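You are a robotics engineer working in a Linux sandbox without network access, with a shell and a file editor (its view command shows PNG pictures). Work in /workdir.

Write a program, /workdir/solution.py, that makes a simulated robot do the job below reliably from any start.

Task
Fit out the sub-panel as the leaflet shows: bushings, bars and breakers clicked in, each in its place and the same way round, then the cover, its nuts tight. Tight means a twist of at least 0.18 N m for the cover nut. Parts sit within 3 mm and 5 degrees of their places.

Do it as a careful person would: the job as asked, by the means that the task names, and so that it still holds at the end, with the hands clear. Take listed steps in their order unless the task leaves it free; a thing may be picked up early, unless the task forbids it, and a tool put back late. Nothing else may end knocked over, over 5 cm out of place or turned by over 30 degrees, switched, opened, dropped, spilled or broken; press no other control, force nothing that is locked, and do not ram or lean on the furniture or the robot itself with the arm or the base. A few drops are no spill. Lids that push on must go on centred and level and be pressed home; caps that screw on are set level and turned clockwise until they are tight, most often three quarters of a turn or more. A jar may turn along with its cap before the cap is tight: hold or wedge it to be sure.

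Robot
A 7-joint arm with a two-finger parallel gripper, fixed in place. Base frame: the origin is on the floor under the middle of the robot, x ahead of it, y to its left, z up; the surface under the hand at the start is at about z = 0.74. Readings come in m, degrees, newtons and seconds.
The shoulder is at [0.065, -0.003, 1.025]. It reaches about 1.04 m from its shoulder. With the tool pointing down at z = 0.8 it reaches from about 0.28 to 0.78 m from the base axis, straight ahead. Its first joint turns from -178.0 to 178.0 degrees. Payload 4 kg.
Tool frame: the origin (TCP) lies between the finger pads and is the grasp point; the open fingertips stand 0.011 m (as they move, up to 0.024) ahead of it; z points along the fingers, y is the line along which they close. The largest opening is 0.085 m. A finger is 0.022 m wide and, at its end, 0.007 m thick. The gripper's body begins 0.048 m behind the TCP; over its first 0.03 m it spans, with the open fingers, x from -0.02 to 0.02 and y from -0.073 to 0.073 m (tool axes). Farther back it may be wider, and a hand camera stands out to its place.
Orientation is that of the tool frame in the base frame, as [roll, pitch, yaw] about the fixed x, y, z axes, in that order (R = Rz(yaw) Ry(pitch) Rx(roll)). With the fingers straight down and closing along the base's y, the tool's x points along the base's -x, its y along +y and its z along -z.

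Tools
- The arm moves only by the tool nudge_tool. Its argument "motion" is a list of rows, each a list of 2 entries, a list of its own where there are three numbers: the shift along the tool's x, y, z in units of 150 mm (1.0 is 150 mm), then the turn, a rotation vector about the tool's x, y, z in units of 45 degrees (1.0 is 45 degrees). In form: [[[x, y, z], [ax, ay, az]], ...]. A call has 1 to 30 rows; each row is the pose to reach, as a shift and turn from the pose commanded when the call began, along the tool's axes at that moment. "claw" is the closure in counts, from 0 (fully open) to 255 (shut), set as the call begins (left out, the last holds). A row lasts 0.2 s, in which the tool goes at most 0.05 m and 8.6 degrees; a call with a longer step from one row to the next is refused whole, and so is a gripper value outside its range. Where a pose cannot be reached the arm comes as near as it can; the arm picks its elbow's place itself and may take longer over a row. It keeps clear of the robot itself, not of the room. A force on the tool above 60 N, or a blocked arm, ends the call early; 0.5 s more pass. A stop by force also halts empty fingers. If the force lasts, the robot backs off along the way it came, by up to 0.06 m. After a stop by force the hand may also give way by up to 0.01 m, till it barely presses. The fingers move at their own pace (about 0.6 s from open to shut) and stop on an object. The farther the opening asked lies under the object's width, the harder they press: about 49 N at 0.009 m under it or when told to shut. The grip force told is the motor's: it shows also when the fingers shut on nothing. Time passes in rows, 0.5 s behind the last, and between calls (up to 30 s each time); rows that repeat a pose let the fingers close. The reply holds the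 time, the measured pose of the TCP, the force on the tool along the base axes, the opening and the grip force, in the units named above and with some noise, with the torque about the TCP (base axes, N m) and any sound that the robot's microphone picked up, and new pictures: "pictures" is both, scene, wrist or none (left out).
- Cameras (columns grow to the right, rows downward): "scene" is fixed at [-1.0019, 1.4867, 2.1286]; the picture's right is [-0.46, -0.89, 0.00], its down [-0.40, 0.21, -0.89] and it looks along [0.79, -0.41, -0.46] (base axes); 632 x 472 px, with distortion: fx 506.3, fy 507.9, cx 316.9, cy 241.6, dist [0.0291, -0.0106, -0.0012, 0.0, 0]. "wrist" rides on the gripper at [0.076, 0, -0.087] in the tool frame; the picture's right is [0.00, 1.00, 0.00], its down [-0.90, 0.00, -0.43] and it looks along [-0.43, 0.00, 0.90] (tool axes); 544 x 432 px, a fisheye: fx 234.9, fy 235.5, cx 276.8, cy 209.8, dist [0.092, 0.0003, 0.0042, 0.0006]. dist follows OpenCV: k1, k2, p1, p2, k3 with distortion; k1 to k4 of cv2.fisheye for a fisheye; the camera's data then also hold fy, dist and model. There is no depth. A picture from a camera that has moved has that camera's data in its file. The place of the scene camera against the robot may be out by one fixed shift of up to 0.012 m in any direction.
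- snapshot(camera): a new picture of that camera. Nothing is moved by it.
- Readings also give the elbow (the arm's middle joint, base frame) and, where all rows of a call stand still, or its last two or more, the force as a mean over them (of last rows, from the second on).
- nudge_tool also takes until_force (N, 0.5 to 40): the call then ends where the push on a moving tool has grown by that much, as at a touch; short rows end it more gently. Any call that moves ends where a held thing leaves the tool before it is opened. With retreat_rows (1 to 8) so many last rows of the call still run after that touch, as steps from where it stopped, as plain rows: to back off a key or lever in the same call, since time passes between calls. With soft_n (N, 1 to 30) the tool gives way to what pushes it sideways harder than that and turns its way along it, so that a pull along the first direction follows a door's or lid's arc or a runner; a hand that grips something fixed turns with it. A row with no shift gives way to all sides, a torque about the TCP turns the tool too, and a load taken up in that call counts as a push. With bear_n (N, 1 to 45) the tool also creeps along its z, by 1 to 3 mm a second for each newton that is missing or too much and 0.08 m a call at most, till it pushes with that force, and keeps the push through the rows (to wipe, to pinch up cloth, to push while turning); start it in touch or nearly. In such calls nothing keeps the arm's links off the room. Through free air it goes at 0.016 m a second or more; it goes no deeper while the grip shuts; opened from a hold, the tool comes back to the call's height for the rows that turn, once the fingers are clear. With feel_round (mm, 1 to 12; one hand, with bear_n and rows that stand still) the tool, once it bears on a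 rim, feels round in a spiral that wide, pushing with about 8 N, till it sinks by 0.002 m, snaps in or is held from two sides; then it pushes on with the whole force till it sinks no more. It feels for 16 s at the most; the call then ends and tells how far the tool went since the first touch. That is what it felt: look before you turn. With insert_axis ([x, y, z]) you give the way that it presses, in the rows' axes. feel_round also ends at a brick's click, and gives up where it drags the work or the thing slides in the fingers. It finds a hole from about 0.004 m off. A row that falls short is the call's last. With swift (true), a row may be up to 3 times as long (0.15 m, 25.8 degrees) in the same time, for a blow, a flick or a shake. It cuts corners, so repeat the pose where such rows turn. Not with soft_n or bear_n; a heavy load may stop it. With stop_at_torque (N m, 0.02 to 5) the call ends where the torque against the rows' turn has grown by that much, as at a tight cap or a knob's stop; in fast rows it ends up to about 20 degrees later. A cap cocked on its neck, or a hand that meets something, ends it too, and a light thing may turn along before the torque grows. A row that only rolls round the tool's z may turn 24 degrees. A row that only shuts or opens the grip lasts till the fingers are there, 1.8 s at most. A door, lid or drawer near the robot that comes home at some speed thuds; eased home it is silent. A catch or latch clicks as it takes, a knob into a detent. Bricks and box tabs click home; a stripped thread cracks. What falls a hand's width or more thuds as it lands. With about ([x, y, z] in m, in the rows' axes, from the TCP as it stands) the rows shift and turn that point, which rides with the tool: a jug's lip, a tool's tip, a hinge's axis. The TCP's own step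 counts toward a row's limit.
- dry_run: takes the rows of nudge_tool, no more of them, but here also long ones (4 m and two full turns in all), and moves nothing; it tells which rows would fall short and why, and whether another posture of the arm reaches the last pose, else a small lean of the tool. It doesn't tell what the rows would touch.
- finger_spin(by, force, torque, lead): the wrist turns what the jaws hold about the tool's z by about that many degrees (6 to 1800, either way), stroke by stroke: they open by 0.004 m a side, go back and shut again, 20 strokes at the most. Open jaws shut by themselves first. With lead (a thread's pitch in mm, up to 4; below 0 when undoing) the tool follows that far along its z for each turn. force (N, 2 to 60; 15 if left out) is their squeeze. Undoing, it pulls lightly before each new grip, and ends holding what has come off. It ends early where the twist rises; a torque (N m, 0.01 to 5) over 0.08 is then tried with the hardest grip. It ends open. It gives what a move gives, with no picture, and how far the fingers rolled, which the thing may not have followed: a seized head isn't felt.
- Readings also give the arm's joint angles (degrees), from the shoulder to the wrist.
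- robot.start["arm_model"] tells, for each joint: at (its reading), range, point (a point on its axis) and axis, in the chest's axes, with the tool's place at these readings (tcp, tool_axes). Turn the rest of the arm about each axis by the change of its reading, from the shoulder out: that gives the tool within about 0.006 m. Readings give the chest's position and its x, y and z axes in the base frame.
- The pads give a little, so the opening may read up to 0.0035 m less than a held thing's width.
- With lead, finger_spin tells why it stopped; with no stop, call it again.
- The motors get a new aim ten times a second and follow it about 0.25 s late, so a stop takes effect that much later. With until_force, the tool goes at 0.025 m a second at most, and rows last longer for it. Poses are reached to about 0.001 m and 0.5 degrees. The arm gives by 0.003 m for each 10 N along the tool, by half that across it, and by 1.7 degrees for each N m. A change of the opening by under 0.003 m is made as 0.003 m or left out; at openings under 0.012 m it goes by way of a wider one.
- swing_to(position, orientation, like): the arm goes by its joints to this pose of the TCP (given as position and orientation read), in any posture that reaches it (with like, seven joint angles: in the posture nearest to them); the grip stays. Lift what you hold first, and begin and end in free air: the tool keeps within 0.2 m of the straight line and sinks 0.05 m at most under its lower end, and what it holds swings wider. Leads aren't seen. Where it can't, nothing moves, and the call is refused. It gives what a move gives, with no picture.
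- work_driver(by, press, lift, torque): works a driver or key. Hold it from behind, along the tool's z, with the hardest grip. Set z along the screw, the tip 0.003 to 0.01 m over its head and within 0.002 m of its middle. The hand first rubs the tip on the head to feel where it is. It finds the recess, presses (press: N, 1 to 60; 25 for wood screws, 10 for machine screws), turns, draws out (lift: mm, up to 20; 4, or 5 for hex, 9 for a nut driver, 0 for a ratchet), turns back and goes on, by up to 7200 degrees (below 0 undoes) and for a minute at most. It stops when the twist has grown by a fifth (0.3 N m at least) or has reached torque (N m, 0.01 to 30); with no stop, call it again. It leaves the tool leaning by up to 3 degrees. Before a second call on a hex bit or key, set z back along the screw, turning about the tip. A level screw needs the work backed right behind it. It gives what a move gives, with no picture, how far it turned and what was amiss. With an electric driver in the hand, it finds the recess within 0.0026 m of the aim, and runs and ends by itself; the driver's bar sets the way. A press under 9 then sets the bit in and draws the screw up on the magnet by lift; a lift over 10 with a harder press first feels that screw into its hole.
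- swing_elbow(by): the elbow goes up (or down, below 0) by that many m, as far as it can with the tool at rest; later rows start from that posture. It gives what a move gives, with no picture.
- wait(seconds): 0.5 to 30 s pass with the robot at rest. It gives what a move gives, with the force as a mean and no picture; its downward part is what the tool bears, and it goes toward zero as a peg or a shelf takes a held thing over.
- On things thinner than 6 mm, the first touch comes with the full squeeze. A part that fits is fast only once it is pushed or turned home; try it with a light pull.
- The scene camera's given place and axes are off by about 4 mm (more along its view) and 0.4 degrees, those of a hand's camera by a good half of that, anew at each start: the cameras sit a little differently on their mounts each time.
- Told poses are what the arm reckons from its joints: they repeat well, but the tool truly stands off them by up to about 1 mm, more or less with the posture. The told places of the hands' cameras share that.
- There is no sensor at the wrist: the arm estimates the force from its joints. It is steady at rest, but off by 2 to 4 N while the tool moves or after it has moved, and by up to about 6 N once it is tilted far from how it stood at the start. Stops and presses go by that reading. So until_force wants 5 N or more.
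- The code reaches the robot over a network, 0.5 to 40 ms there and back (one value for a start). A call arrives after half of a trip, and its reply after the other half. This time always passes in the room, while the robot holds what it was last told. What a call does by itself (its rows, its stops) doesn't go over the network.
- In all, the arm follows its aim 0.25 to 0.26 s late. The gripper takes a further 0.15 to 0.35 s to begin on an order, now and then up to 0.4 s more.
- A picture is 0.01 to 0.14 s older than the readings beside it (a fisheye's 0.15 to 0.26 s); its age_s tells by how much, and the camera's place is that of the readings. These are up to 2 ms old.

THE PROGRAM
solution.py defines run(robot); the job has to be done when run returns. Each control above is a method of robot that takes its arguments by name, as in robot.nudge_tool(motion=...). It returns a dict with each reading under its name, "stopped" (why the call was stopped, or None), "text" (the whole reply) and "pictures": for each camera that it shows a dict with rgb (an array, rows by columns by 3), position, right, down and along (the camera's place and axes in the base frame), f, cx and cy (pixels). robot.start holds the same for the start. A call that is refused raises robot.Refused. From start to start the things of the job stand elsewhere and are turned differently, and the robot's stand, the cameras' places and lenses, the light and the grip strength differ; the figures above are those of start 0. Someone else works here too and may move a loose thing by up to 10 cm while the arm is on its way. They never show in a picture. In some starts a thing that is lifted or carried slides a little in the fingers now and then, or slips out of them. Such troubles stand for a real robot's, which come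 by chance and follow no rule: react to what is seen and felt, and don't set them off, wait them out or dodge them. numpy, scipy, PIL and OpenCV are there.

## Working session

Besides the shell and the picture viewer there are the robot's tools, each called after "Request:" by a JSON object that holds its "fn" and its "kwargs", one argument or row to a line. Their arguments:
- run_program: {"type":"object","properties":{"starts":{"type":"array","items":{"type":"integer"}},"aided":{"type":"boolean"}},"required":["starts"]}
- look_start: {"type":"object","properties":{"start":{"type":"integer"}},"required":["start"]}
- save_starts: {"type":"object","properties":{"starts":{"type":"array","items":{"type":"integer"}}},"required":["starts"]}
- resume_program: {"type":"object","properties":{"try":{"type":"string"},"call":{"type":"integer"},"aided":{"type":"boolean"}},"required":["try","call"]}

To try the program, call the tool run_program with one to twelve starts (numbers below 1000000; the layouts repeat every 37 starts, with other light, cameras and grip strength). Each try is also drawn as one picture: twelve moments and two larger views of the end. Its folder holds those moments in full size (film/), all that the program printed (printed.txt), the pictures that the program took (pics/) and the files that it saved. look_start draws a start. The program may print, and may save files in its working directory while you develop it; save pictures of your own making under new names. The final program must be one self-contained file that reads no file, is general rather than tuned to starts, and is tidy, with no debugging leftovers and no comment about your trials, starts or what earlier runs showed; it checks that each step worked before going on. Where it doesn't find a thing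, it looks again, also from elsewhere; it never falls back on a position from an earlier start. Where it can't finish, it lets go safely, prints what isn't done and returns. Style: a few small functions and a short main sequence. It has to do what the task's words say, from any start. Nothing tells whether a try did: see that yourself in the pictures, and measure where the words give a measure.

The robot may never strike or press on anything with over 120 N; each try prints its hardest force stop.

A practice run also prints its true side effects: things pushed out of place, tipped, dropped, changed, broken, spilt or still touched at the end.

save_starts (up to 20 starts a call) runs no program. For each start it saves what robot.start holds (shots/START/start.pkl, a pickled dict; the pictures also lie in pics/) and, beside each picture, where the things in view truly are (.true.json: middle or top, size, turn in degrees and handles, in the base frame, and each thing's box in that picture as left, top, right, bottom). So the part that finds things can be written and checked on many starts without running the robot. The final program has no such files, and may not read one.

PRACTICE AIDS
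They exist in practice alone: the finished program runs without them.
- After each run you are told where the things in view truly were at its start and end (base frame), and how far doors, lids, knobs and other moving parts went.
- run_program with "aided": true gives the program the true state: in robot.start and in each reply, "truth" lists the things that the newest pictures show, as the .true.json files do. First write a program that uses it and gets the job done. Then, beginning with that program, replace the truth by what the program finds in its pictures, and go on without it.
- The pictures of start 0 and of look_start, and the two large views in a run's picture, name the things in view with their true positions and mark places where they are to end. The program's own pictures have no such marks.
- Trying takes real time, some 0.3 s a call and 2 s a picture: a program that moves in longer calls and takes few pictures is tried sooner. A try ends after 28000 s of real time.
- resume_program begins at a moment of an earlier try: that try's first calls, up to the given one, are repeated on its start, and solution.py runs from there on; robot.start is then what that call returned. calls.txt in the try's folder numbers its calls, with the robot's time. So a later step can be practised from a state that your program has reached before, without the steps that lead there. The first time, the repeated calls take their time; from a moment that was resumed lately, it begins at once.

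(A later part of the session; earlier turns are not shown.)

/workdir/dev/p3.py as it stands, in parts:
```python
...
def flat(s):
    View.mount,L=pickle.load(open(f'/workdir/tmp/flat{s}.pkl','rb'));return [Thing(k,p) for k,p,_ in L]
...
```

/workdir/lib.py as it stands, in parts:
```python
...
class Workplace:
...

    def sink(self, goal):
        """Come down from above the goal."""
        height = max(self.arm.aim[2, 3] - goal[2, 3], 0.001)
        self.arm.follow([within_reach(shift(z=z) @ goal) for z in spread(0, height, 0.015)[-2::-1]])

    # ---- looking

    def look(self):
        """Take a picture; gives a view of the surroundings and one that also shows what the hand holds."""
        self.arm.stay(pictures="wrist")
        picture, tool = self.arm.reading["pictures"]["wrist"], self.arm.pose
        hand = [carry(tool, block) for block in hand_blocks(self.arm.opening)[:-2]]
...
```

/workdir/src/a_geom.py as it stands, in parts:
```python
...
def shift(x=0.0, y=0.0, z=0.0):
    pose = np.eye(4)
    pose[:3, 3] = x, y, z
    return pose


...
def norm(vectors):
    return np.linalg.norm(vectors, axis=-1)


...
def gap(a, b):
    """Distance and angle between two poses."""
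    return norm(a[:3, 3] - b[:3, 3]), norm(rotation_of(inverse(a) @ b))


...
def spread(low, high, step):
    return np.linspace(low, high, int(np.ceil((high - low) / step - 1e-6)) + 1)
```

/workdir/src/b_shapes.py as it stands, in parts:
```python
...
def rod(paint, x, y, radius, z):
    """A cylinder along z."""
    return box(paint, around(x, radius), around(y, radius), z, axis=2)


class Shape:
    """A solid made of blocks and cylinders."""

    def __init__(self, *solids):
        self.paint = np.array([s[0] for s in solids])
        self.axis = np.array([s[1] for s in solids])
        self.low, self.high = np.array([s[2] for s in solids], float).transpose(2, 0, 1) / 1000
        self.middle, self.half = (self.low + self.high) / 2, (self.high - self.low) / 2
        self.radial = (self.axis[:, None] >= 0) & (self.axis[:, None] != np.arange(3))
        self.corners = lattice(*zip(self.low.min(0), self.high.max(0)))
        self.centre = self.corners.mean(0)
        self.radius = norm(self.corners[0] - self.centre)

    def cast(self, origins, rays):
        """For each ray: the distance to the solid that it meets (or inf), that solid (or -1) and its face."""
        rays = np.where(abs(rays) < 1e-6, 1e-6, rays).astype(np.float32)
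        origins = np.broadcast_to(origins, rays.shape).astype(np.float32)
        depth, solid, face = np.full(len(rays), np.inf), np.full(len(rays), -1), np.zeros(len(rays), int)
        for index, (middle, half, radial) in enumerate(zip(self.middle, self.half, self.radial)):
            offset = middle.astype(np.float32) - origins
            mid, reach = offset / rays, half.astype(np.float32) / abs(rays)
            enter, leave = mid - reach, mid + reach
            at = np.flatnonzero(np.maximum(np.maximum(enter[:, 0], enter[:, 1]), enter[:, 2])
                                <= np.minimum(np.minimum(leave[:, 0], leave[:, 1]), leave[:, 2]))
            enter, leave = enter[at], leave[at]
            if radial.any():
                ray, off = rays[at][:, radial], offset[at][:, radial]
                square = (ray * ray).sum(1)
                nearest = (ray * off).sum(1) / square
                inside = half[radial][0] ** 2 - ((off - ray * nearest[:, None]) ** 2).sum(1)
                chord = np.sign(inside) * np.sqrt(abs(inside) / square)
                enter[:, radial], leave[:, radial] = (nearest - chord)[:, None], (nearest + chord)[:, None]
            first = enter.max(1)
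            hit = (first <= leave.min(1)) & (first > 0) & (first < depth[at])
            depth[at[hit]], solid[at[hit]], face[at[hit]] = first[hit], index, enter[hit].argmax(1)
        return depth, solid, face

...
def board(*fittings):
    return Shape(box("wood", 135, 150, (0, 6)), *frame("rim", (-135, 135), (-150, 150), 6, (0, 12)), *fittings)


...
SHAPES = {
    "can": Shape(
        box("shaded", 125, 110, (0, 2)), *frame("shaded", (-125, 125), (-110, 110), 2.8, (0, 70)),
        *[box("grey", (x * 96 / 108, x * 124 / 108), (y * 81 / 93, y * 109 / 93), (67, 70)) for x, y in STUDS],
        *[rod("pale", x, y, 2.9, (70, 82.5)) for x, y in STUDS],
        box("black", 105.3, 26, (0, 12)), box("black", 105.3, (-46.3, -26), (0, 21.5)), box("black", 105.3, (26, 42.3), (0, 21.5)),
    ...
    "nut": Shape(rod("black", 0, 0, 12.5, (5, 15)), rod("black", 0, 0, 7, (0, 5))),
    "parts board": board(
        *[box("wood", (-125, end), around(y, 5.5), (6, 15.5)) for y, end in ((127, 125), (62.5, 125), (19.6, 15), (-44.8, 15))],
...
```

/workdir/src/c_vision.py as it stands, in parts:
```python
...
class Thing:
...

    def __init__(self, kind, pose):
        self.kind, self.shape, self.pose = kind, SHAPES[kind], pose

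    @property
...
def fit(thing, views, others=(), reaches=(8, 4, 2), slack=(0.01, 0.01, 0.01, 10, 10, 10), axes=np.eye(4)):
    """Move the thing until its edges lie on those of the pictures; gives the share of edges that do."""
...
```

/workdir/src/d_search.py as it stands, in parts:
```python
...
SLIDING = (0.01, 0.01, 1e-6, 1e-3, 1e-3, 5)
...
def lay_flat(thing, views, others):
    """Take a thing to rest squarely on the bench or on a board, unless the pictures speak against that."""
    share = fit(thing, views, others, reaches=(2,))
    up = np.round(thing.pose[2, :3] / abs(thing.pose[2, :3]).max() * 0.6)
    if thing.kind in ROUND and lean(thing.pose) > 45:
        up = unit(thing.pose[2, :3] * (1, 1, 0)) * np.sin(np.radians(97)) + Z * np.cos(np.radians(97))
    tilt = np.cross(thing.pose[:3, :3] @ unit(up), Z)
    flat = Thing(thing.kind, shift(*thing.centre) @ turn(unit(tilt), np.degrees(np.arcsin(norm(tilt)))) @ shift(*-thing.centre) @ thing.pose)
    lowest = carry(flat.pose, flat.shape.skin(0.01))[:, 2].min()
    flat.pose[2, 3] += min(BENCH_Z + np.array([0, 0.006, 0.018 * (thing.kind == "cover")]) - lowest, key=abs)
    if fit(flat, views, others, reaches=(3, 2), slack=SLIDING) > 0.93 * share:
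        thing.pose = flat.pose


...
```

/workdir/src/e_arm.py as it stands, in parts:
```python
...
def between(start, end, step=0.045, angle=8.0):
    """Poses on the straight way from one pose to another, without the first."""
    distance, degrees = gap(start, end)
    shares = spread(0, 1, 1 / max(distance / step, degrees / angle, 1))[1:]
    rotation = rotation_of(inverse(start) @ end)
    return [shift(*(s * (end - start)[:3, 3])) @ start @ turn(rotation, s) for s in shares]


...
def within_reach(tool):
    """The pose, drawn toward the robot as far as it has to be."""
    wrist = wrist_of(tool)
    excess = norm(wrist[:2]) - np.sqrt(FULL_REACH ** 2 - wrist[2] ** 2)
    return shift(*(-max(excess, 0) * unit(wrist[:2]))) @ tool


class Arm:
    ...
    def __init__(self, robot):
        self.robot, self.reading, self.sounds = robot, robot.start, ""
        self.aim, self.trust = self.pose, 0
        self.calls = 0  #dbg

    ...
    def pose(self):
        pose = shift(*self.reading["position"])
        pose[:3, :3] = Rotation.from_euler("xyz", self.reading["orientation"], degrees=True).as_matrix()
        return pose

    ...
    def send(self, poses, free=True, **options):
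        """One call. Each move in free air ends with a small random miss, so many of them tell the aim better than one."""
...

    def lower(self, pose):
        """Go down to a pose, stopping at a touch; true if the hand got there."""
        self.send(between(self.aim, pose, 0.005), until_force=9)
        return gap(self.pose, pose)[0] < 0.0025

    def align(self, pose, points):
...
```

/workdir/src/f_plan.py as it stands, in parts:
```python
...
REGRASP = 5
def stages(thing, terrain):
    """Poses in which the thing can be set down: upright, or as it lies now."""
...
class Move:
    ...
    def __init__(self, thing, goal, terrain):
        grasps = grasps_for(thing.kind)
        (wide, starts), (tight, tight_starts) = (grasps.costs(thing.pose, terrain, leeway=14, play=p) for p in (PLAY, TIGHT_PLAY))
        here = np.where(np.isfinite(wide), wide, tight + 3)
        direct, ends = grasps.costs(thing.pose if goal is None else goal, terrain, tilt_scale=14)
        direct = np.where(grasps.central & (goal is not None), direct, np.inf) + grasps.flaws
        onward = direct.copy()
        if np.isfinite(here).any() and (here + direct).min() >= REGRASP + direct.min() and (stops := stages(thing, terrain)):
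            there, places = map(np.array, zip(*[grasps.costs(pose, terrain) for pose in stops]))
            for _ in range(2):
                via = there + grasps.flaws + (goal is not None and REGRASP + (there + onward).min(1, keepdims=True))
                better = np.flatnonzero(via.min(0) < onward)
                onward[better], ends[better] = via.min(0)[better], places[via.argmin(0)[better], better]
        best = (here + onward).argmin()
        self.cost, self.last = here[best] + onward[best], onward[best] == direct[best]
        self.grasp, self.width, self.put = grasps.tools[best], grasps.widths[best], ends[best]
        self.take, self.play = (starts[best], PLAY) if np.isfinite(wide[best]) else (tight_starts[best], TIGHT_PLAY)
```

```bash
cd /workdir && cat src/h_hands.py src/z_job.py; ls runs/016_start3 runs/016_start3/pics | head -150
```

```text
# ---------------------------------------------------------------- taking and putting

# How far above its seat each sort of part first meets the rim of its place.
ENTRY = {"bushing": 0.010, "bar": 0.006, "breaker": 0.0095, "cover": 0.0125, "nut": 0.0105}


def take(work, thing, move):
    """Take a thing as planned, after a last look at it from just above."""
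    arm = work.arm
    thing.pose = min(grasps_for(thing.kind).variants(thing.pose), key=lambda pose: gap(pose @ move.grasp, move.take)[1])
    work.travel(move.take)
    arm.grip(move.width + move.play)
    work.sink(HOVER @ move.take)
    seen = Thing(thing.kind, thing.pose)
    share = fit(seen, work.look()[:1], work.others(thing), slack=(0.002, 0.002, 0.0003, 0.3, 0.3, 0.1 if thing.kind in ROUND and lean(thing.pose) < 45 else 2))
    note("  hover", share, off(seen.pose, thing.pose), "opening", arm.opening * 1000, (move.width + move.play) * 1000)  #dbg
    if share < 0.15 or norm(seen.centre - thing.centre) > 0.003:
        raise Trouble(f"the {thing.kind} is not where it was")
    tool, thing.pose = seen.pose @ inverse(thing.pose) @ move.take, seen.pose
    if not arm.lower(tool):
        raise Trouble(f"the fingers met something beside the {thing.kind}")
    grasp = inverse(thing.pose) @ arm.pose
    arm.grip(0)
    note("  grip", arm.opening * 1000, move.width * 1000, off(arm.pose, tool), arm.force)  #dbg
    if not -0.004 < arm.opening - move.width < 0.004:
        raise Trouble(f"the fingers did not close on the {thing.kind}")
    miss = inverse(move.grasp) @ grasp
    work.held, work.grasp = thing, move.grasp @ shift(miss[0, 3], 0, miss[2, 3]) @ turn(Y, rotation_of(miss)[1])
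    arm.follow([within_reach(HOVER @ arm.aim)], step=0.01)


def check_hold(work, view):
    """See how the thing sits in the fingers."""
    thing, tool = work.held, work.arm.pose
    thing.pose = before = tool @ inverse(work.grasp)
    loose = Thing(thing.kind, before); s2 = fit(loose, [view], work.others(), reaches=(12, 6, 3, 2), slack=(0.003, 0.003, 0.003, 3, 3, 3), axes=tool)  #dbg
    share = fit(thing, [view], work.others(), reaches=(12, 6, 3, 2), slack=(0.0008, 0.0003, 0.002, 0.4, 2, 0.4), axes=tool)
    note("  hold", share, off(inverse(tool) @ thing.pose, inverse(tool) @ before), "loose", s2, off(inverse(tool) @ loose.pose, inverse(tool) @ before))  #dbg
    if share < 0.15:
        raise Trouble(f"the {thing.kind} has shifted in the fingers")
    work.grasp = inverse(thing.pose) @ tool


def let_go(work, play=PLAY):
    arm = work.arm
    work.held.pose = arm.pose @ inverse(work.grasp)
    arm.grip(arm.opening + play)
    work.held = None


def put_down(work, pose):
    """Set the held thing down in that pose."""
    work.travel(pose @ work.grasp)
    check_hold(work, work.look()[1])
    work.sink(shift(z=0.015) @ pose @ work.grasp)
    there = work.arm.lower(pose @ work.grasp)
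    note("  put", off(work.arm.pose @ inverse(work.grasp), pose), work.arm.force)  #dbg
    if not there:
        raise Trouble(f"the {work.held.kind} met something on its way down")
    let_go(work)
    work.rise()


# ---------------------------------------------------------------- seating

def check_can(work, views):
    """See where the can stands as the arm reckons in this posture."""
    seen = Thing("can", on_bench(work.can.pose))
    share = fit(seen, views, work.others(work.can), slack=(0.002, 0.002, 0.001, 0.15, 0.15, 0.7))
    note("  can", share, off(seen.pose, work.can.pose))  #dbg
    if share < 0.2 or gap(seen.pose, work.can.pose)[0] > 0.005:
        raise Trouble("the can is not where it was")
    work.place_can(seen.pose)


def height_over(work, seat):
    """How far the held thing is above its seat."""
    return (work.arm.pose @ inverse(work.grasp) - work.can.pose @ seat)[2, 3]


def enter(work, seat):
    """Bring the held thing over its seat and let it sink in."""
    arm, thing = work.arm, work.held
    entry, views = ENTRY[thing.kind.split()[-1]], []
    aside = shift(x=0.003 * ("breaker" in thing.kind and abs(seat[0, 3] + 0.076) > 0.005), z=entry + 0.004)
    work.travel(work.can.pose @ aside @ seat @ work.grasp)
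    for lower in (True, False):
        around, near = work.look()
        views.append(around)
        check_hold(work, near)
        check_can(work, views)
        if lower:
            work.sink(work.can.pose @ aside @ seat @ work.grasp)
    arm.align(shift(z=entry + 0.003) @ work.can.pose @ seat @ work.grasp, carry(inverse(work.grasp), thing.shape.corners[::2]))
    note("  aligned", off(arm.pose @ inverse(work.grasp), work.can.pose @ seat))  #dbg
    arm.bear(8, 10)
    note("  entered", off(arm.pose @ inverse(work.grasp), work.can.pose @ seat), arm.force)  #dbg
    if height_over(work, seat) > entry - 0.0025:
        arm.bear(10, 4, feel_round=3)
        note("  felt", off(arm.pose @ inverse(work.grasp), work.can.pose @ seat), arm.force)  #dbg
        if height_over(work, seat) > entry - 0.0025:
            raise Trouble(f"the {thing.kind} did not go into its place")


def ease(arm):
    """Take the push off."""
    for _ in range(3):
        arm.bear(2, 8)
        if arm.force[2] < 6:
            break


def press(arm, forces, lowest):
    """Push down ever harder till something snaps or the hand has come down that far; true if it snapped."""
    for newtons in forces:
        if "snap" in arm.sounds or arm.pose[2, 3] < lowest:
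            break
        arm.bear(newtons, 10)
        note("  press", newtons, (arm.pose[2, 3] - lowest) * 1000, arm.force, arm.sounds)  #dbg
    ease(arm)
    return "snap" in arm.sounds


def press_on_top(work, thing):
    """Push a part home with the fingertips: a breaker on its shoulders, others on their top."""
    opening, top = (0.047, 0.055) if "breaker" in thing.kind else (0, thing.shape.high[:, 2].max())
    tools = thing.pose @ shift(z=top + 0.008 + tip_depth(opening)) @ np.array([DOWN, turn(Z, 180) @ DOWN])
    tools = lean_into_reach(tools)[0]
    tool = tools[abs(joints_for(tools)[:, 6]).argmin()]
    work.travel(tool)
    work.arm.grip(opening)
    work.sink(tool)
    snapped = press(work.arm, (15, 30, 45, 45), tool[2, 3] - 0.016)
    work.rise()
    return snapped


def release(work, seat):
    thing = work.held
    let_go(work)
    work.fitted[thing] = seat
    work.place_can(work.can.pose)
    work.rise()


def click_in(work, seat):
    arm, thing = work.arm, work.held
    arm.sounds = ""
    enter(work, seat)
    snapped = press(arm, (22, 32, 42), arm.pose[2, 3] - height_over(work, seat) - 0.002)
    note("  pressed", snapped, off(arm.pose @ inverse(work.grasp), work.can.pose @ seat), arm.force)  #dbg
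    release(work, seat)
    if not snapped and not press_on_top(work, thing):
        raise Trouble(f"the {thing.kind} did not click in")


def lay_on(work, seat):
    enter(work, seat)
    if height_over(work, seat) > 0.003:
        raise Trouble("the cover does not lie flat")
    ease(work.arm)
    release(work, seat)


def screw_on(work, seat):
    raise SystemExit


# ---------------------------------------------------------------- the job

# The leaflet's steps: what goes where, in millimetres in the can's frame, and how it is fixed.
STEPS = (
    [("bushing", (x, SOCKET_Y, 12), click_in) for x in SOCKET_X]
    + [("ground bar", (HOLDER_X, HOLDER_Y, 30), click_in), ("neutral bar", (-HOLDER_X, HOLDER_Y, 30), click_in)]
    + [("double breaker", (SLOT_X[:2].mean(), 0, 12), click_in)]
    + [(f"{kind} breaker", (x, 0, 12), click_in)
       for kind, x in zip(("lighting", "arc fault", "outlet", "lighting", "outlet", "arc fault"), SLOT_X[2:])]
    + [("cover", (0, 0, 70), lay_on)]
    + [("nut", (x, y, 72), screw_on) for x, y in STUDS])


def clear_around(work, thing):
    """Move the nearest neighbour of a thing that cannot be taken out of the way."""
    for other in sorted(work.loose(), key=lambda other: norm(other.centre - thing.centre)):
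        if other is not thing and other.kind != "cover" and norm(other.centre - thing.centre) < 0.12:
            other = work.inspect(other)
            if other and np.isfinite((move := Move(other, None, work.terrain(other))).cost):
                note(" park", other.kind, move.cost)  #dbg
                take(work, other, move)
                return put_down(work, move.put @ inverse(move.grasp))
    raise Trouble(f"the {thing.kind} cannot be taken")


def advance(work, kind, seat, fix):
    """Bring a part one move nearer to its seat; true once it is fixed there."""
    thing = work.inspect(work.find(kind))
    if not thing:
        return False
    goal = on_bench(work.can.pose)
    move = Move(thing, goal @ seat, work.terrain(thing))
    note(" move", kind, "call", work.arm.calls, "t", work.arm.reading["t"], "cost", move.cost, move.last, "w", move.width * 1000, "tilt", 180 - lean(move.take), 180 - lean(move.put), move.play * 1000, move.put[:3, 3] * 1000)  #dbg
    if not np.isfinite(move.cost):
        clear_around(work, thing)
        return False
    take(work, thing, move)
    if move.last:
        fix(work, inverse(goal) @ move.put @ inverse(move.grasp))
    else:
        put_down(work, move.put @ inverse(move.grasp))
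    return move.last


def recover(work):
    """After a mishap: stop pushing, set down what the hand still holds, and lift the hand clear."""
    arm = work.arm
    arm.stay(2)
    if arm.force[2] > 8:
        ease(arm)
    if work.held:
        work.held.pose = arm.pose @ inverse(work.grasp)
        if arm.opening < 0.004:
            work.held = None
    if work.held:
        work.rise()
        thing, terrain = work.held, work.terrain()
        raise SystemExit
    arm.grip(max(arm.opening + 0.008, 0.02))
    work.rise()


def do_step(work, kind, place, fix):
    for _ in range(12):
        try:
            if advance(work, kind, shift(*np.divide(place, 1000)), fix):
                return
        except Trouble as trouble:
            print(f"{kind}: {trouble}")
            recover(work)
    raise Trouble(f"the {kind} could not be fitted")


def run(robot):
    work, left = Workplace(robot), list(STEPS)
    try:
        work.survey()
        while left:
            keep(work, len(STEPS) - len(left))  #dbg
            do_step(work, *left[0])
            left.pop(0)
    except Trouble as trouble:
        print(f"Stopped: {trouble}. Not done: {', '.join(kind for kind, _, _ in left)}.")
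def keep(work, step):  #dbg
    import pickle  #dbg
    note("STEP", step, "call", work.arm.calls, "t", work.arm.reading["t"])  #dbg
    pickle.dump((View.mount, [(t.kind, t.pose, work.fitted.get(t)) for t in work.things], work.bench, work.arm.calls), open(f"state{step}.pkl", "wb"))  #dbg
runs/016_start3:
calls.txt
film
film.png
pics
printed.txt
solution.py
state0.pkl
state1.pkl
state2.pkl
state3.pkl
state4.pkl
state5.pkl
state6.pkl
state7.pkl

runs/016_start3/pics:
000_scene.json
000_scene.png
000_wrist.json
000_wrist.png
004_wrist.json
004_wrist.png
006_wrist.json
006_wrist.png
009_wrist.json
009_wrist.png
011_wrist.json
011_wrist.png
014_wrist.json
014_wrist.png
017_wrist.json
017_wrist.png
022_wrist.json
022_wrist.png
026_wrist.json
026_wrist.png
029_wrist.json
029_wrist.png
033_wrist.json
033_wrist.png
035_wrist.json
035_wrist.png
038_wrist.json
038_wrist.png
040_wrist.json
040_wrist.png
043_wrist.json
043_wrist.png
047_wrist.json
047_wrist.png
049_wrist.json
049_wrist.png
052_wrist.json
052_wrist.png
055_wrist.json
055_wrist.png
058_wrist.json
058_wrist.png
060_wrist.json
060_wrist.png
063_wrist.json
063_wrist.png
066_wrist.json
066_wrist.png
068_wrist.json
068_wrist.png
073_wrist.json
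073_wrist.png
080_wrist.json
080_wrist.png
082_wrist.json
082_wrist.png
094_wrist.json
094_wrist.png
096_wrist.json
096_wrist.png
103_wrist.json
103_wrist.png
109_wrist.json
109_wrist.png
112_wrist.json
112_wrist.png
122_wrist.json
122_wrist.png
124_wrist.json
124_wrist.png
128_wrist.json
128_wrist.png
135_wrist.json
135_wrist.png
137_wrist.json
137_wrist.png
147_wrist.json
147_wrist.png
150_wrist.json
150_wrist.png
154_wrist.json
154_wrist.png
161_wrist.json
161_wrist.png
163_wrist.json
163_wrist.png
174_wrist.json
174_wrist.png
176_wrist.json
176_wrist.png
180_wrist.json
180_wrist.png
187_wrist.json
187_wrist.png
193_wrist.json
193_wrist.png
195_wrist.json
195_wrist.png
200_wrist.json
200_wrist.png
208_wrist.json
208_wrist.png
210_wrist.json
210_wrist.png
235_wrist.json
235_wrist.png
237_wrist.json
237_wrist.png
242_wrist.json
242_wrist.png
251_wrist.json
251_wrist.png
253_wrist.json
253_wrist.png
271_wrist.json
271_wrist.png
273_wrist.json
273_wrist.png
277_wrist.json
277_wrist.png
284_wrist.json
284_wrist.png
286_wrist.json
286_wrist.png
308_wrist.json
308_wrist.png
310_wrist.json
310_wrist.png
314_wrist.json
314_wrist.png
320_wrist.json
320_wrist.png
322_wrist.json
```

```bash
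cd /workdir && cat dev/vt.py dev/mont.py; sed -n 275,300p runs/016_start3/calls.txt | cut -c1-220; cat runs/016_start3/pics/284_wrist.json; python3 dev/mont.py tmp/a.png 2 1.5 runs/016_start3/pics/{251,253,284,286}_wrist.png
```

```text
import sys,json,glob,time,pickle
sys.path.insert(0,'/workdir');sys.path.insert(0,'/workdir/dev')
from lib import *
import lib
def blind_for(d,opening=0.085):
    T=shift(*d['position']);T[:3,:3]=np.transpose([d['right'],d['down'],d['along']])
    C=shift(0.076,0,-0.087);C[:3,:3]=np.transpose([[0,1,0],unit(np.array([-0.903,0,-0.4295])),unit(np.array([-0.4295,0,0.903]))])
    tool=T@inverse(C)
    if hasattr(lib,'hand_blocks'): return [carry(tool,b) for b in hand_blocks(opening)[:-2]]
    B=[]
    for s in (-1,1):
        B+=[lattice((-.012,.012),(s*.041,s*.052),(-.03,.013)),lattice((-.018,.018),(s*.04,s*.076),(-.07,-.024)),lattice((-.02,.02),(s*.01,s*.05),(-.08,-.035))]
    B+=[lattice((-.038,.038),(-.04,.04),(-.09,-.063))]
    return [carry(tool,b) for b in B]
def load(path,opening=0.085):
    path=path[:-4] if path.endswith('.png') else path
    d=json.load(open(path+'.json'));d['rgb']=cv2.imread(path+'.png')[:,:,::-1].copy()
    v=View(d,blind_for(d,opening));v.name=path.split('/')[-1][:3];return v
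def views_of(folder): return [load(f) for f in sorted(glob.glob(folder+'/pics/*wrist.png'))]
def save(n,rgb): cv2.imwrite(n,np.ascontiguousarray(rgb[:,:,::-1]))
def overlay(things,view,others=(),size=400,focus=None,half=None,draw=True):
    focus=things[0] if focus is None else focus
    c=view.project(focus.centre[None])[0];half=half or min(280,1.15*view.focal[0]*focus.shape.radius/norm(focus.centre-view.eye)+4)
    s=size/(2*half);M=np.array([[s,0,size/2-s*c[0]],[0,s,size/2-s*c[1]]])
    im=cv2.warpAffine(view.rgb,M,(size,size),flags=cv2.INTER_CUBIC)
    for t in things if draw else []:
        p,uv,n,pa=visible_edges(t,view,[o for o in list(things)+list(others) if o is not t])
        for q in uv*s+M[:,2]: cv2.circle(im,(int(q[0]*16),int(q[1]*16)),12,(255,0,255),-1,cv2.LINE_AA,4)
    cv2.putText(im,getattr(view,'name',''),(2,12),0,.4,(255,255,0),1)
    return im
def mont(ims,cols,name='/workdir/tmp/a.png'):
    ims=list(ims)
    while len(ims)%cols: ims.append(ims[0]*0)
    save(name,np.vstack([np.hstack(ims[k:k+cols]) for k in range(0,len(ims),cols)]))
def near(V,t,k):
    L=[v for v in V if v.shows(v.project(carry(t.pose,t.shape.corners))).mean()>(.9 if t.shape.radius<.1 else .45)]
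    return sorted(L,key=lambda v:norm(v.eye-t.centre))[:k]
def show(p): 
    return '%s yaw %.2f lean %.2f'%((p[:3,3]*1000).round(2),np.degrees(np.arctan2(p[1,0],p[0,0])),lean(p))
KIND={'sub-panel can':'can','panel cover':'cover','cable bushing':'bushing','cover nut':'nut'}
def guesses(t):
    k=KIND.get(t['name'],t['name'])
    if k not in SHAPES: return []
    c=np.array([0,0,t['size'][2]/2]);out=[]
    if t['tilt']<3: R=[turn(Z,t['yaw'])]
    elif k in('bushing','nut'): R=[turn(Z,a)@turn(Y,t['tilt']) for a in range(0,360,15)]
    elif k=='cover': R=[turn(Z,t['yaw'])]
    elif 'bar' in k: R=[turn(Z,t['yaw'])@turn(X,s*t['tilt']) for s in(-1,1)]
    else: R=[turn(Z,t['yaw']+a)@turn(Y,s*t['tilt']) for s in(-1,1) for a in (0,90,180,270)]
    return [Thing(k,shift(*t['centre'])@r@shift(*-c)) for r in R]
def from_truth(L,V,n=6):
    T=[]
    for t in sorted(L,key=lambda t:t['tilt']):
        G=guesses(t)
        if not G: continue
        W=near(V,G[0],n)
        sc=[fit(g,W[:3],T,reaches=(3,),slack=(.001,)*3+(3,)*3) for g in G] if len(G)>1 else [0]
        g=G[int(np.argmax(sc))];g.truth=t;T.append(g)
    for g in T:
        g.share=fit(g,near(V,g,n),[o for o in T if o is not g],reaches=(3,2),slack=(.002,)*3+(3,)*3)
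    return T
def ortho(v,pose,c,half,n=300):
    g=np.mgrid[:n,:n];s=2*half/n
    P=np.stack([c[0]-half+g[1]*s,c[1]+half-g[0]*s,np.full((n,n),c[2])],-1)/1000
    uv=v.project(carry(pose,P.reshape(-1,3))).reshape(n,n,2)
    im=cv2.remap(v.rgb,uv.astype(np.float32),None,cv2.INTER_CUBIC);return im,v.shows(uv).mean()
def ring(im,c,half,x,y,r):
    s=len(im)/(2*half);cv2.circle(im,(int((x-c[0]+half)*s*16),int((c[1]+half-y)*s*16)),int(r*s*16),(255,0,255),1,cv2.LINE_AA,4)
def ref(s):
    View.mount,L=pickle.load(open(f'/workdir/tmp/ref{s}.pkl','rb'))
    return views_of(f'/workdir/data/{s}'),[Thing(k,p) for k,p,_ in L]
def det(s):
    View.mount,L=pickle.load(open(f'/workdir/tmp/det{s}.pkl','rb'))
    return [Thing(k,p) for k,p,_ in L]
def drawn(v,K,which=None):
    im=v.rgb.copy()
    for t in K if which is None else which:
        if t.kind not in FURNITURE+['can','cover'] or which is not None:
            for q in visible_edges(t,v,[o for o in K if o is not t])[1]: cv2.circle(im,(int(q[0]*16),int(q[1]*16)),6,(255,0,255),-1,cv2.LINE_AA,4)
            cv2.putText(im,t.kind[:2],v.project(t.centre).astype(int),0,.45,(0,255,255),1)
    return im
import sys,cv2,numpy as np
# mont.py out cols scale files...
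out,cols,sc=sys.argv[1],int(sys.argv[2]),float(sys.argv[3])
I=[cv2.imread(f) for f in sys.argv[4:]]
h,w=I[0].shape[:2]
I=[cv2.resize(i,(int(w*sc),int(h*sc)),interpolation=cv2.INTER_CUBIC if sc>1 else cv2.INTER_AREA) for i in I]
for i,f in zip(I,sys.argv[4:]): cv2.putText(i,f.split('/')[-1][:-4],(2,14),0,0.5,(0,255,255),1)
while len(I)%cols: I.append(I[0]*0)
cv2.imwrite(out,np.vstack([np.hstack(I[k:k+cols]) for k in range(0,len(I),cols)]))
275 587.6 s nudge_tool
276 588.4 s nudge_tool
277 589.1 s nudge_tool
278 591.0 s nudge_tool
279 592.7 s nudge_tool
280 593.8 s nudge_tool
281 595.3 s nudge_tool
282 597.2 s nudge_tool
283 597.9 s nudge_tool
284 599.8 s nudge_tool
285 600.5 s nudge_tool
286 601.5 s nudge_tool
287 602.2 s nudge_tool
288 603.0 s nudge_tool
289 603.7 s nudge_tool
290 604.4 s nudge_tool
291 606.9 s nudge_tool
292 609.4 s nudge_tool
293 612.0 s nudge_tool
294 614.5 s nudge_tool
295 616.6 s nudge_tool
296 618.7 s nudge_tool
297 619.8 s nudge_tool
298 621.0 s nudge_tool
299 626.5 s nudge_tool
300 627.6 s nudge_tool
{"position": [0.434, 0.5392, 1.0108], "right": [0.6203, 0.7844, -0.0016], "down": [0.709, -0.5597, 0.4289], "along": [0.3355, -0.2672, -0.9034], "f": 234.9, "cx": 276.8, "cy": 209.8, "fy": 235.5, "dist": [0.092, 0.0003, 0.0042, 0.0006], "model": "fisheye", "age_s": 0.211}
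```

View /workdir/tmp/a.png

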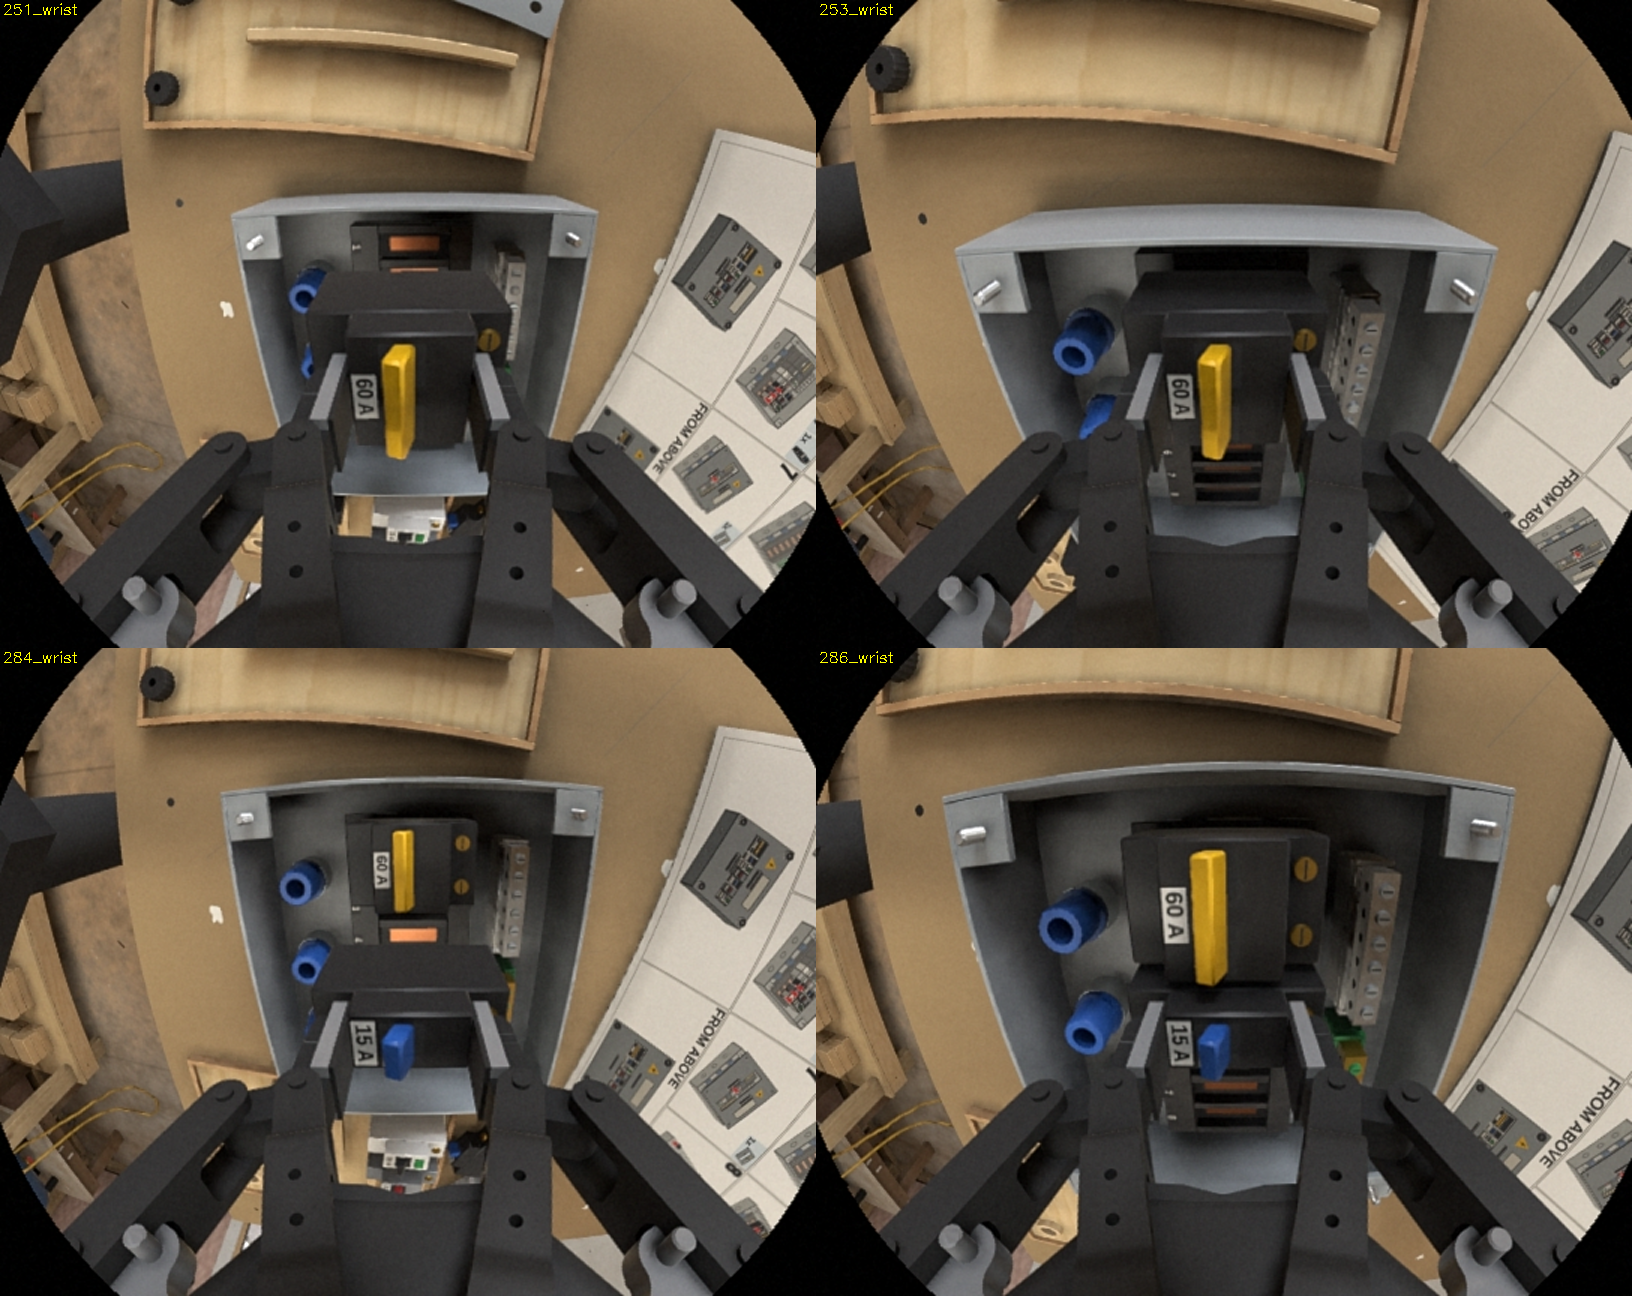

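```bash
cd /workdir && ls shots/3 shots/3/pics; head -c 1500 shots/3/pics/*wrist.true.json; echo; cat dev/truth.py; ls dev; ls runs/016_start3/pics | sed -n '140,200p' | grep png | tr '\n' ' '
```

```text
shots/3:
pics
start.pkl

shots/3/pics:
000_scene.json
000_scene.png
000_scene.true.json
000_wrist.json
000_wrist.png
000_wrist.true.json
{"time_s": 0.0, "things": [{"name": "sub-panel can", "centre": [0.52, 0.471, 0.781], "size": [0.25, 0.22, 0.083], "yaw": -38.0, "tilt": 0, "foot_top_z": [0.74, 0.823], "box": [306, 60, 500, 283]}, {"name": "panel cover", "centre": [0.225, 0.709, 0.767], "size": [0.25, 0.22, 0.022], "yaw": -146.0, "tilt": 2, "foot_top_z": [0.751, 0.784], "box": [448, -63, 573, 136]}, {"name": "double breaker", "centre": [0.644, 0.216, 0.787], "size": [0.05, 0.075, 0.08], "yaw": -45.0, "tilt": 0, "foot_top_z": [0.747, 0.827], "box": [228, 225, 280, 281]}, {"name": "lighting breaker", "centre": [0.77, 0.37, 0.756], "size": [0.024, 0.075, 0.08], "yaw": 22.0, "tilt": 83, "foot_top_z": [0.739, 0.773], "box": [315, 279, 354, 312]}, {"name": "cover nut", "centre": [0.057, 0.636, 0.75], "size": [0.026, 0.026, 0.015], "yaw": 150.0, "tilt": 30, "foot_top_z": [0.735, 0.765]}, {"name": "arc fault breaker", "centre": [0.662, 0.349, 0.787], "size": [0.024, 0.075, 0.08], "yaw": -45.0, "tilt": 0, "foot_top_z": [0.747, 0.827], "box": [311, 237, 352, 284]}, {"name": "outlet breaker", "centre": [0.8, 0.109, 0.78], "size": [0.024, 0.075, 0.08], "yaw": -35.0, "tilt": 0, "foot_top_z": [0.74, 0.82], "box": [189, 291, 230, 330]}, {"name": "lighting breaker", "centre": [0.59, 0.27, 0.787], "size": [0.024, 0.075, 0.08], "yaw": -45.0, "tilt": 0, "foot_top_z": [0.747, 0.827], "box": [265, 200, 310, 251]}, {"name": "cable bushing", "centre": [0.648, 0.076, 0.764], "size": [0.029,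 0.028, 0.034], "yaw": -45.0, "tilt": 0, "f
import json,sys
def truth(s):
    out=[]
    for c in ('scene','wrist'):
        for t in json.load(open(f'/workdir/shots/{s}/pics/000_{c}.true.json'))['things']:
            t=dict(t);t.pop('box',None)
            if t not in out: out.append(t)
    return sorted(out,key=lambda t:t['name'])
if __name__=='__main__':
    for s in sys.argv[1:]:
        print('start',s)
        for t in truth(s): print('  ',*[v for k,v in t.items()])
alltruth.py
b1.py
b2.py
b3.py
ba.py
base.py
cam.py
col.py
dims.py
ex1.py
ex2.py
ex3.py
ex4.py
ex5.py
ex6.py
exlib.py
map.py
mont.py
p1.py
p2.py
p3.py
p4.py
p5.py
p6.py
p7.py
p8.py
par.sh
r1.py
r2.py
ref.py
s1.py
s2.py
s3.py
s4.py
sweep.py
t1.py
t2.py
t3.py
t4.py
t5.py
t6.py
t7.py
t8.py
truth.py
u1.py
u2.py
u3.py
u4.py
u5.py
u6.py
u7.py
u8.py
v1.py
v2.py
v3.py
v4.py
v5.py
vt.py
359_wrist.png 366_wrist.png 374_wrist.png 376_wrist.png 384_wrist.png 392_wrist.png 400_wrist.png 402_wrist.png 407_wrist.png 413_wrist.png 
```

```bash
cd /workdir && python3 - <<'EOF'
import re
def sub(path, old, new):
    s=open(path).read()
    assert s.count(old)==1,(path,old,s.count(old))
    open(path,'w').write(s.replace(old,new))
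# shapes: composite + stud
sub('src/b_shapes.py','''    def __init__(self, *solids):
        self.paint =''','''    def __init__(self, *solids):
        self.solids = solids
        self.paint =''')
sub('src/b_shapes.py','''    def cast(self, origins, rays):''','''    def shifted(self, offset):
        return [(paint, axis, extents + 1000 * offset[:, None]) for paint, axis, extents in self.solids]

    def cast(self, origins, rays):''')
sub('src/b_shapes.py','''    "parts board": board(''','''    "stud": Shape(rod("pale", 0, 0, 2.9, (0, 10.5))),
    "parts board": board(''')
sub('src/c_vision.py','''    def __init__(self, kind, pose):
        self.kind, self.shape, self.pose = kind, SHAPES[kind], pose
''','''    def __init__(self, kind, pose, shape=None):
        self.kind, self.shape, self.pose, self.flat = kind, shape or SHAPES[kind], pose, False
''')
sub('src/d_search.py','''    if fit(flat, views, others, reaches=(3, 2), slack=SLIDING) > 0.93 * share:
        thing.pose = flat.pose
''','''    allowance = 0.8 if norm(tilt) < 0.06 and thing.kind != "cover" else 0.93
    if fit(flat, views, others, reaches=(3, 2), slack=(0.01, 0.01, 0.0002, 1e-3, 1e-3, 5)) > allowance * share:
        thing.pose, thing.flat = flat.pose, True
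''')
sub('src/e_arm.py','''    def lower(self, pose):
        """Go down to a pose, stopping at a touch; true if the hand got there."""
        self.send(between(self.aim, pose, 0.005), until_force=9)
        return gap(self.pose, pose)[0] < 0.0025
''','''    def sink(self, goal):
        """Come down from above the goal, stopping at a touch; gives the height that is left."""
        for _ in range(3):
            height = max(self.aim[2, 3] - goal[2, 3], 0.001)
            way = [within_reach(shift(z=z) @ goal) for z in spread(0, height, max(0.005, height / 25))[-2::-1]]
            self.send(between(self.aim, way[0]) + way[1:], until_force=9)
            left = self.pose[2, 3] - goal[2, 3]
            if not self.reading["stopped"] or left < 0.002 or left > height - 0.002:
                break
        return left
''')
sub('src/f_plan.py','''grasps.central & (goal is not None), direct, np.inf) + grasps.flaws
        onward = direct.copy()
        if np.isfinite(here).any() and (here + direct).min() >= REGRASP + direct.min() and (stops := stages(thing, terrain)):''','''grasps.central & (goal is not None), direct, np.inf) + grasps.flaws
        onward, doubt = direct.copy(), 0 if thing.flat or thing.kind == "cover" else 30
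        direct += doubt
        if np.isfinite(here).any() and (here + direct).min() >= REGRASP + onward.min() and (stops := stages(thing, terrain)):''')
EOF
sed -n '/^class Move/,$p' src/f_plan.py
```

```text
class Move:
    """The first move of the cheapest way to a goal or, with no goal, to any free spot."""

    def __init__(self, thing, goal, terrain):
        grasps = grasps_for(thing.kind)
        (wide, starts), (tight, tight_starts) = (grasps.costs(thing.pose, terrain, leeway=14, play=p) for p in (PLAY, TIGHT_PLAY))
        here = np.where(np.isfinite(wide), wide, tight + 3)
        direct, ends = grasps.costs(thing.pose if goal is None else goal, terrain, tilt_scale=14)
        direct = np.where(grasps.central & (goal is not None), direct, np.inf) + grasps.flaws
        onward, doubt = direct.copy(), 0 if thing.flat or thing.kind == "cover" else 30
        direct += doubt
        if np.isfinite(here).any() and (here + direct).min() >= REGRASP + onward.min() and (stops := stages(thing, terrain)):
            there, places = map(np.array, zip(*[grasps.costs(pose, terrain) for pose in stops]))
            for _ in range(2):
                via = there + grasps.flaws + (goal is not None and REGRASP + (there + onward).min(1, keepdims=True))
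                better = np.flatnonzero(via.min(0) < onward)
                onward[better], ends[better] = via.min(0)[better], places[via.argmin(0)[better], better]
        best = (here + onward).argmin()
        self.cost, self.last = here[best] + onward[best], onward[best] == direct[best]
        self.grasp, self.width, self.put = grasps.tools[best], grasps.widths[best], ends[best]
        self.take, self.play = (starts[best], PLAY) if np.isfinite(wide[best]) else (tight_starts[best], TIGHT_PLAY)
```

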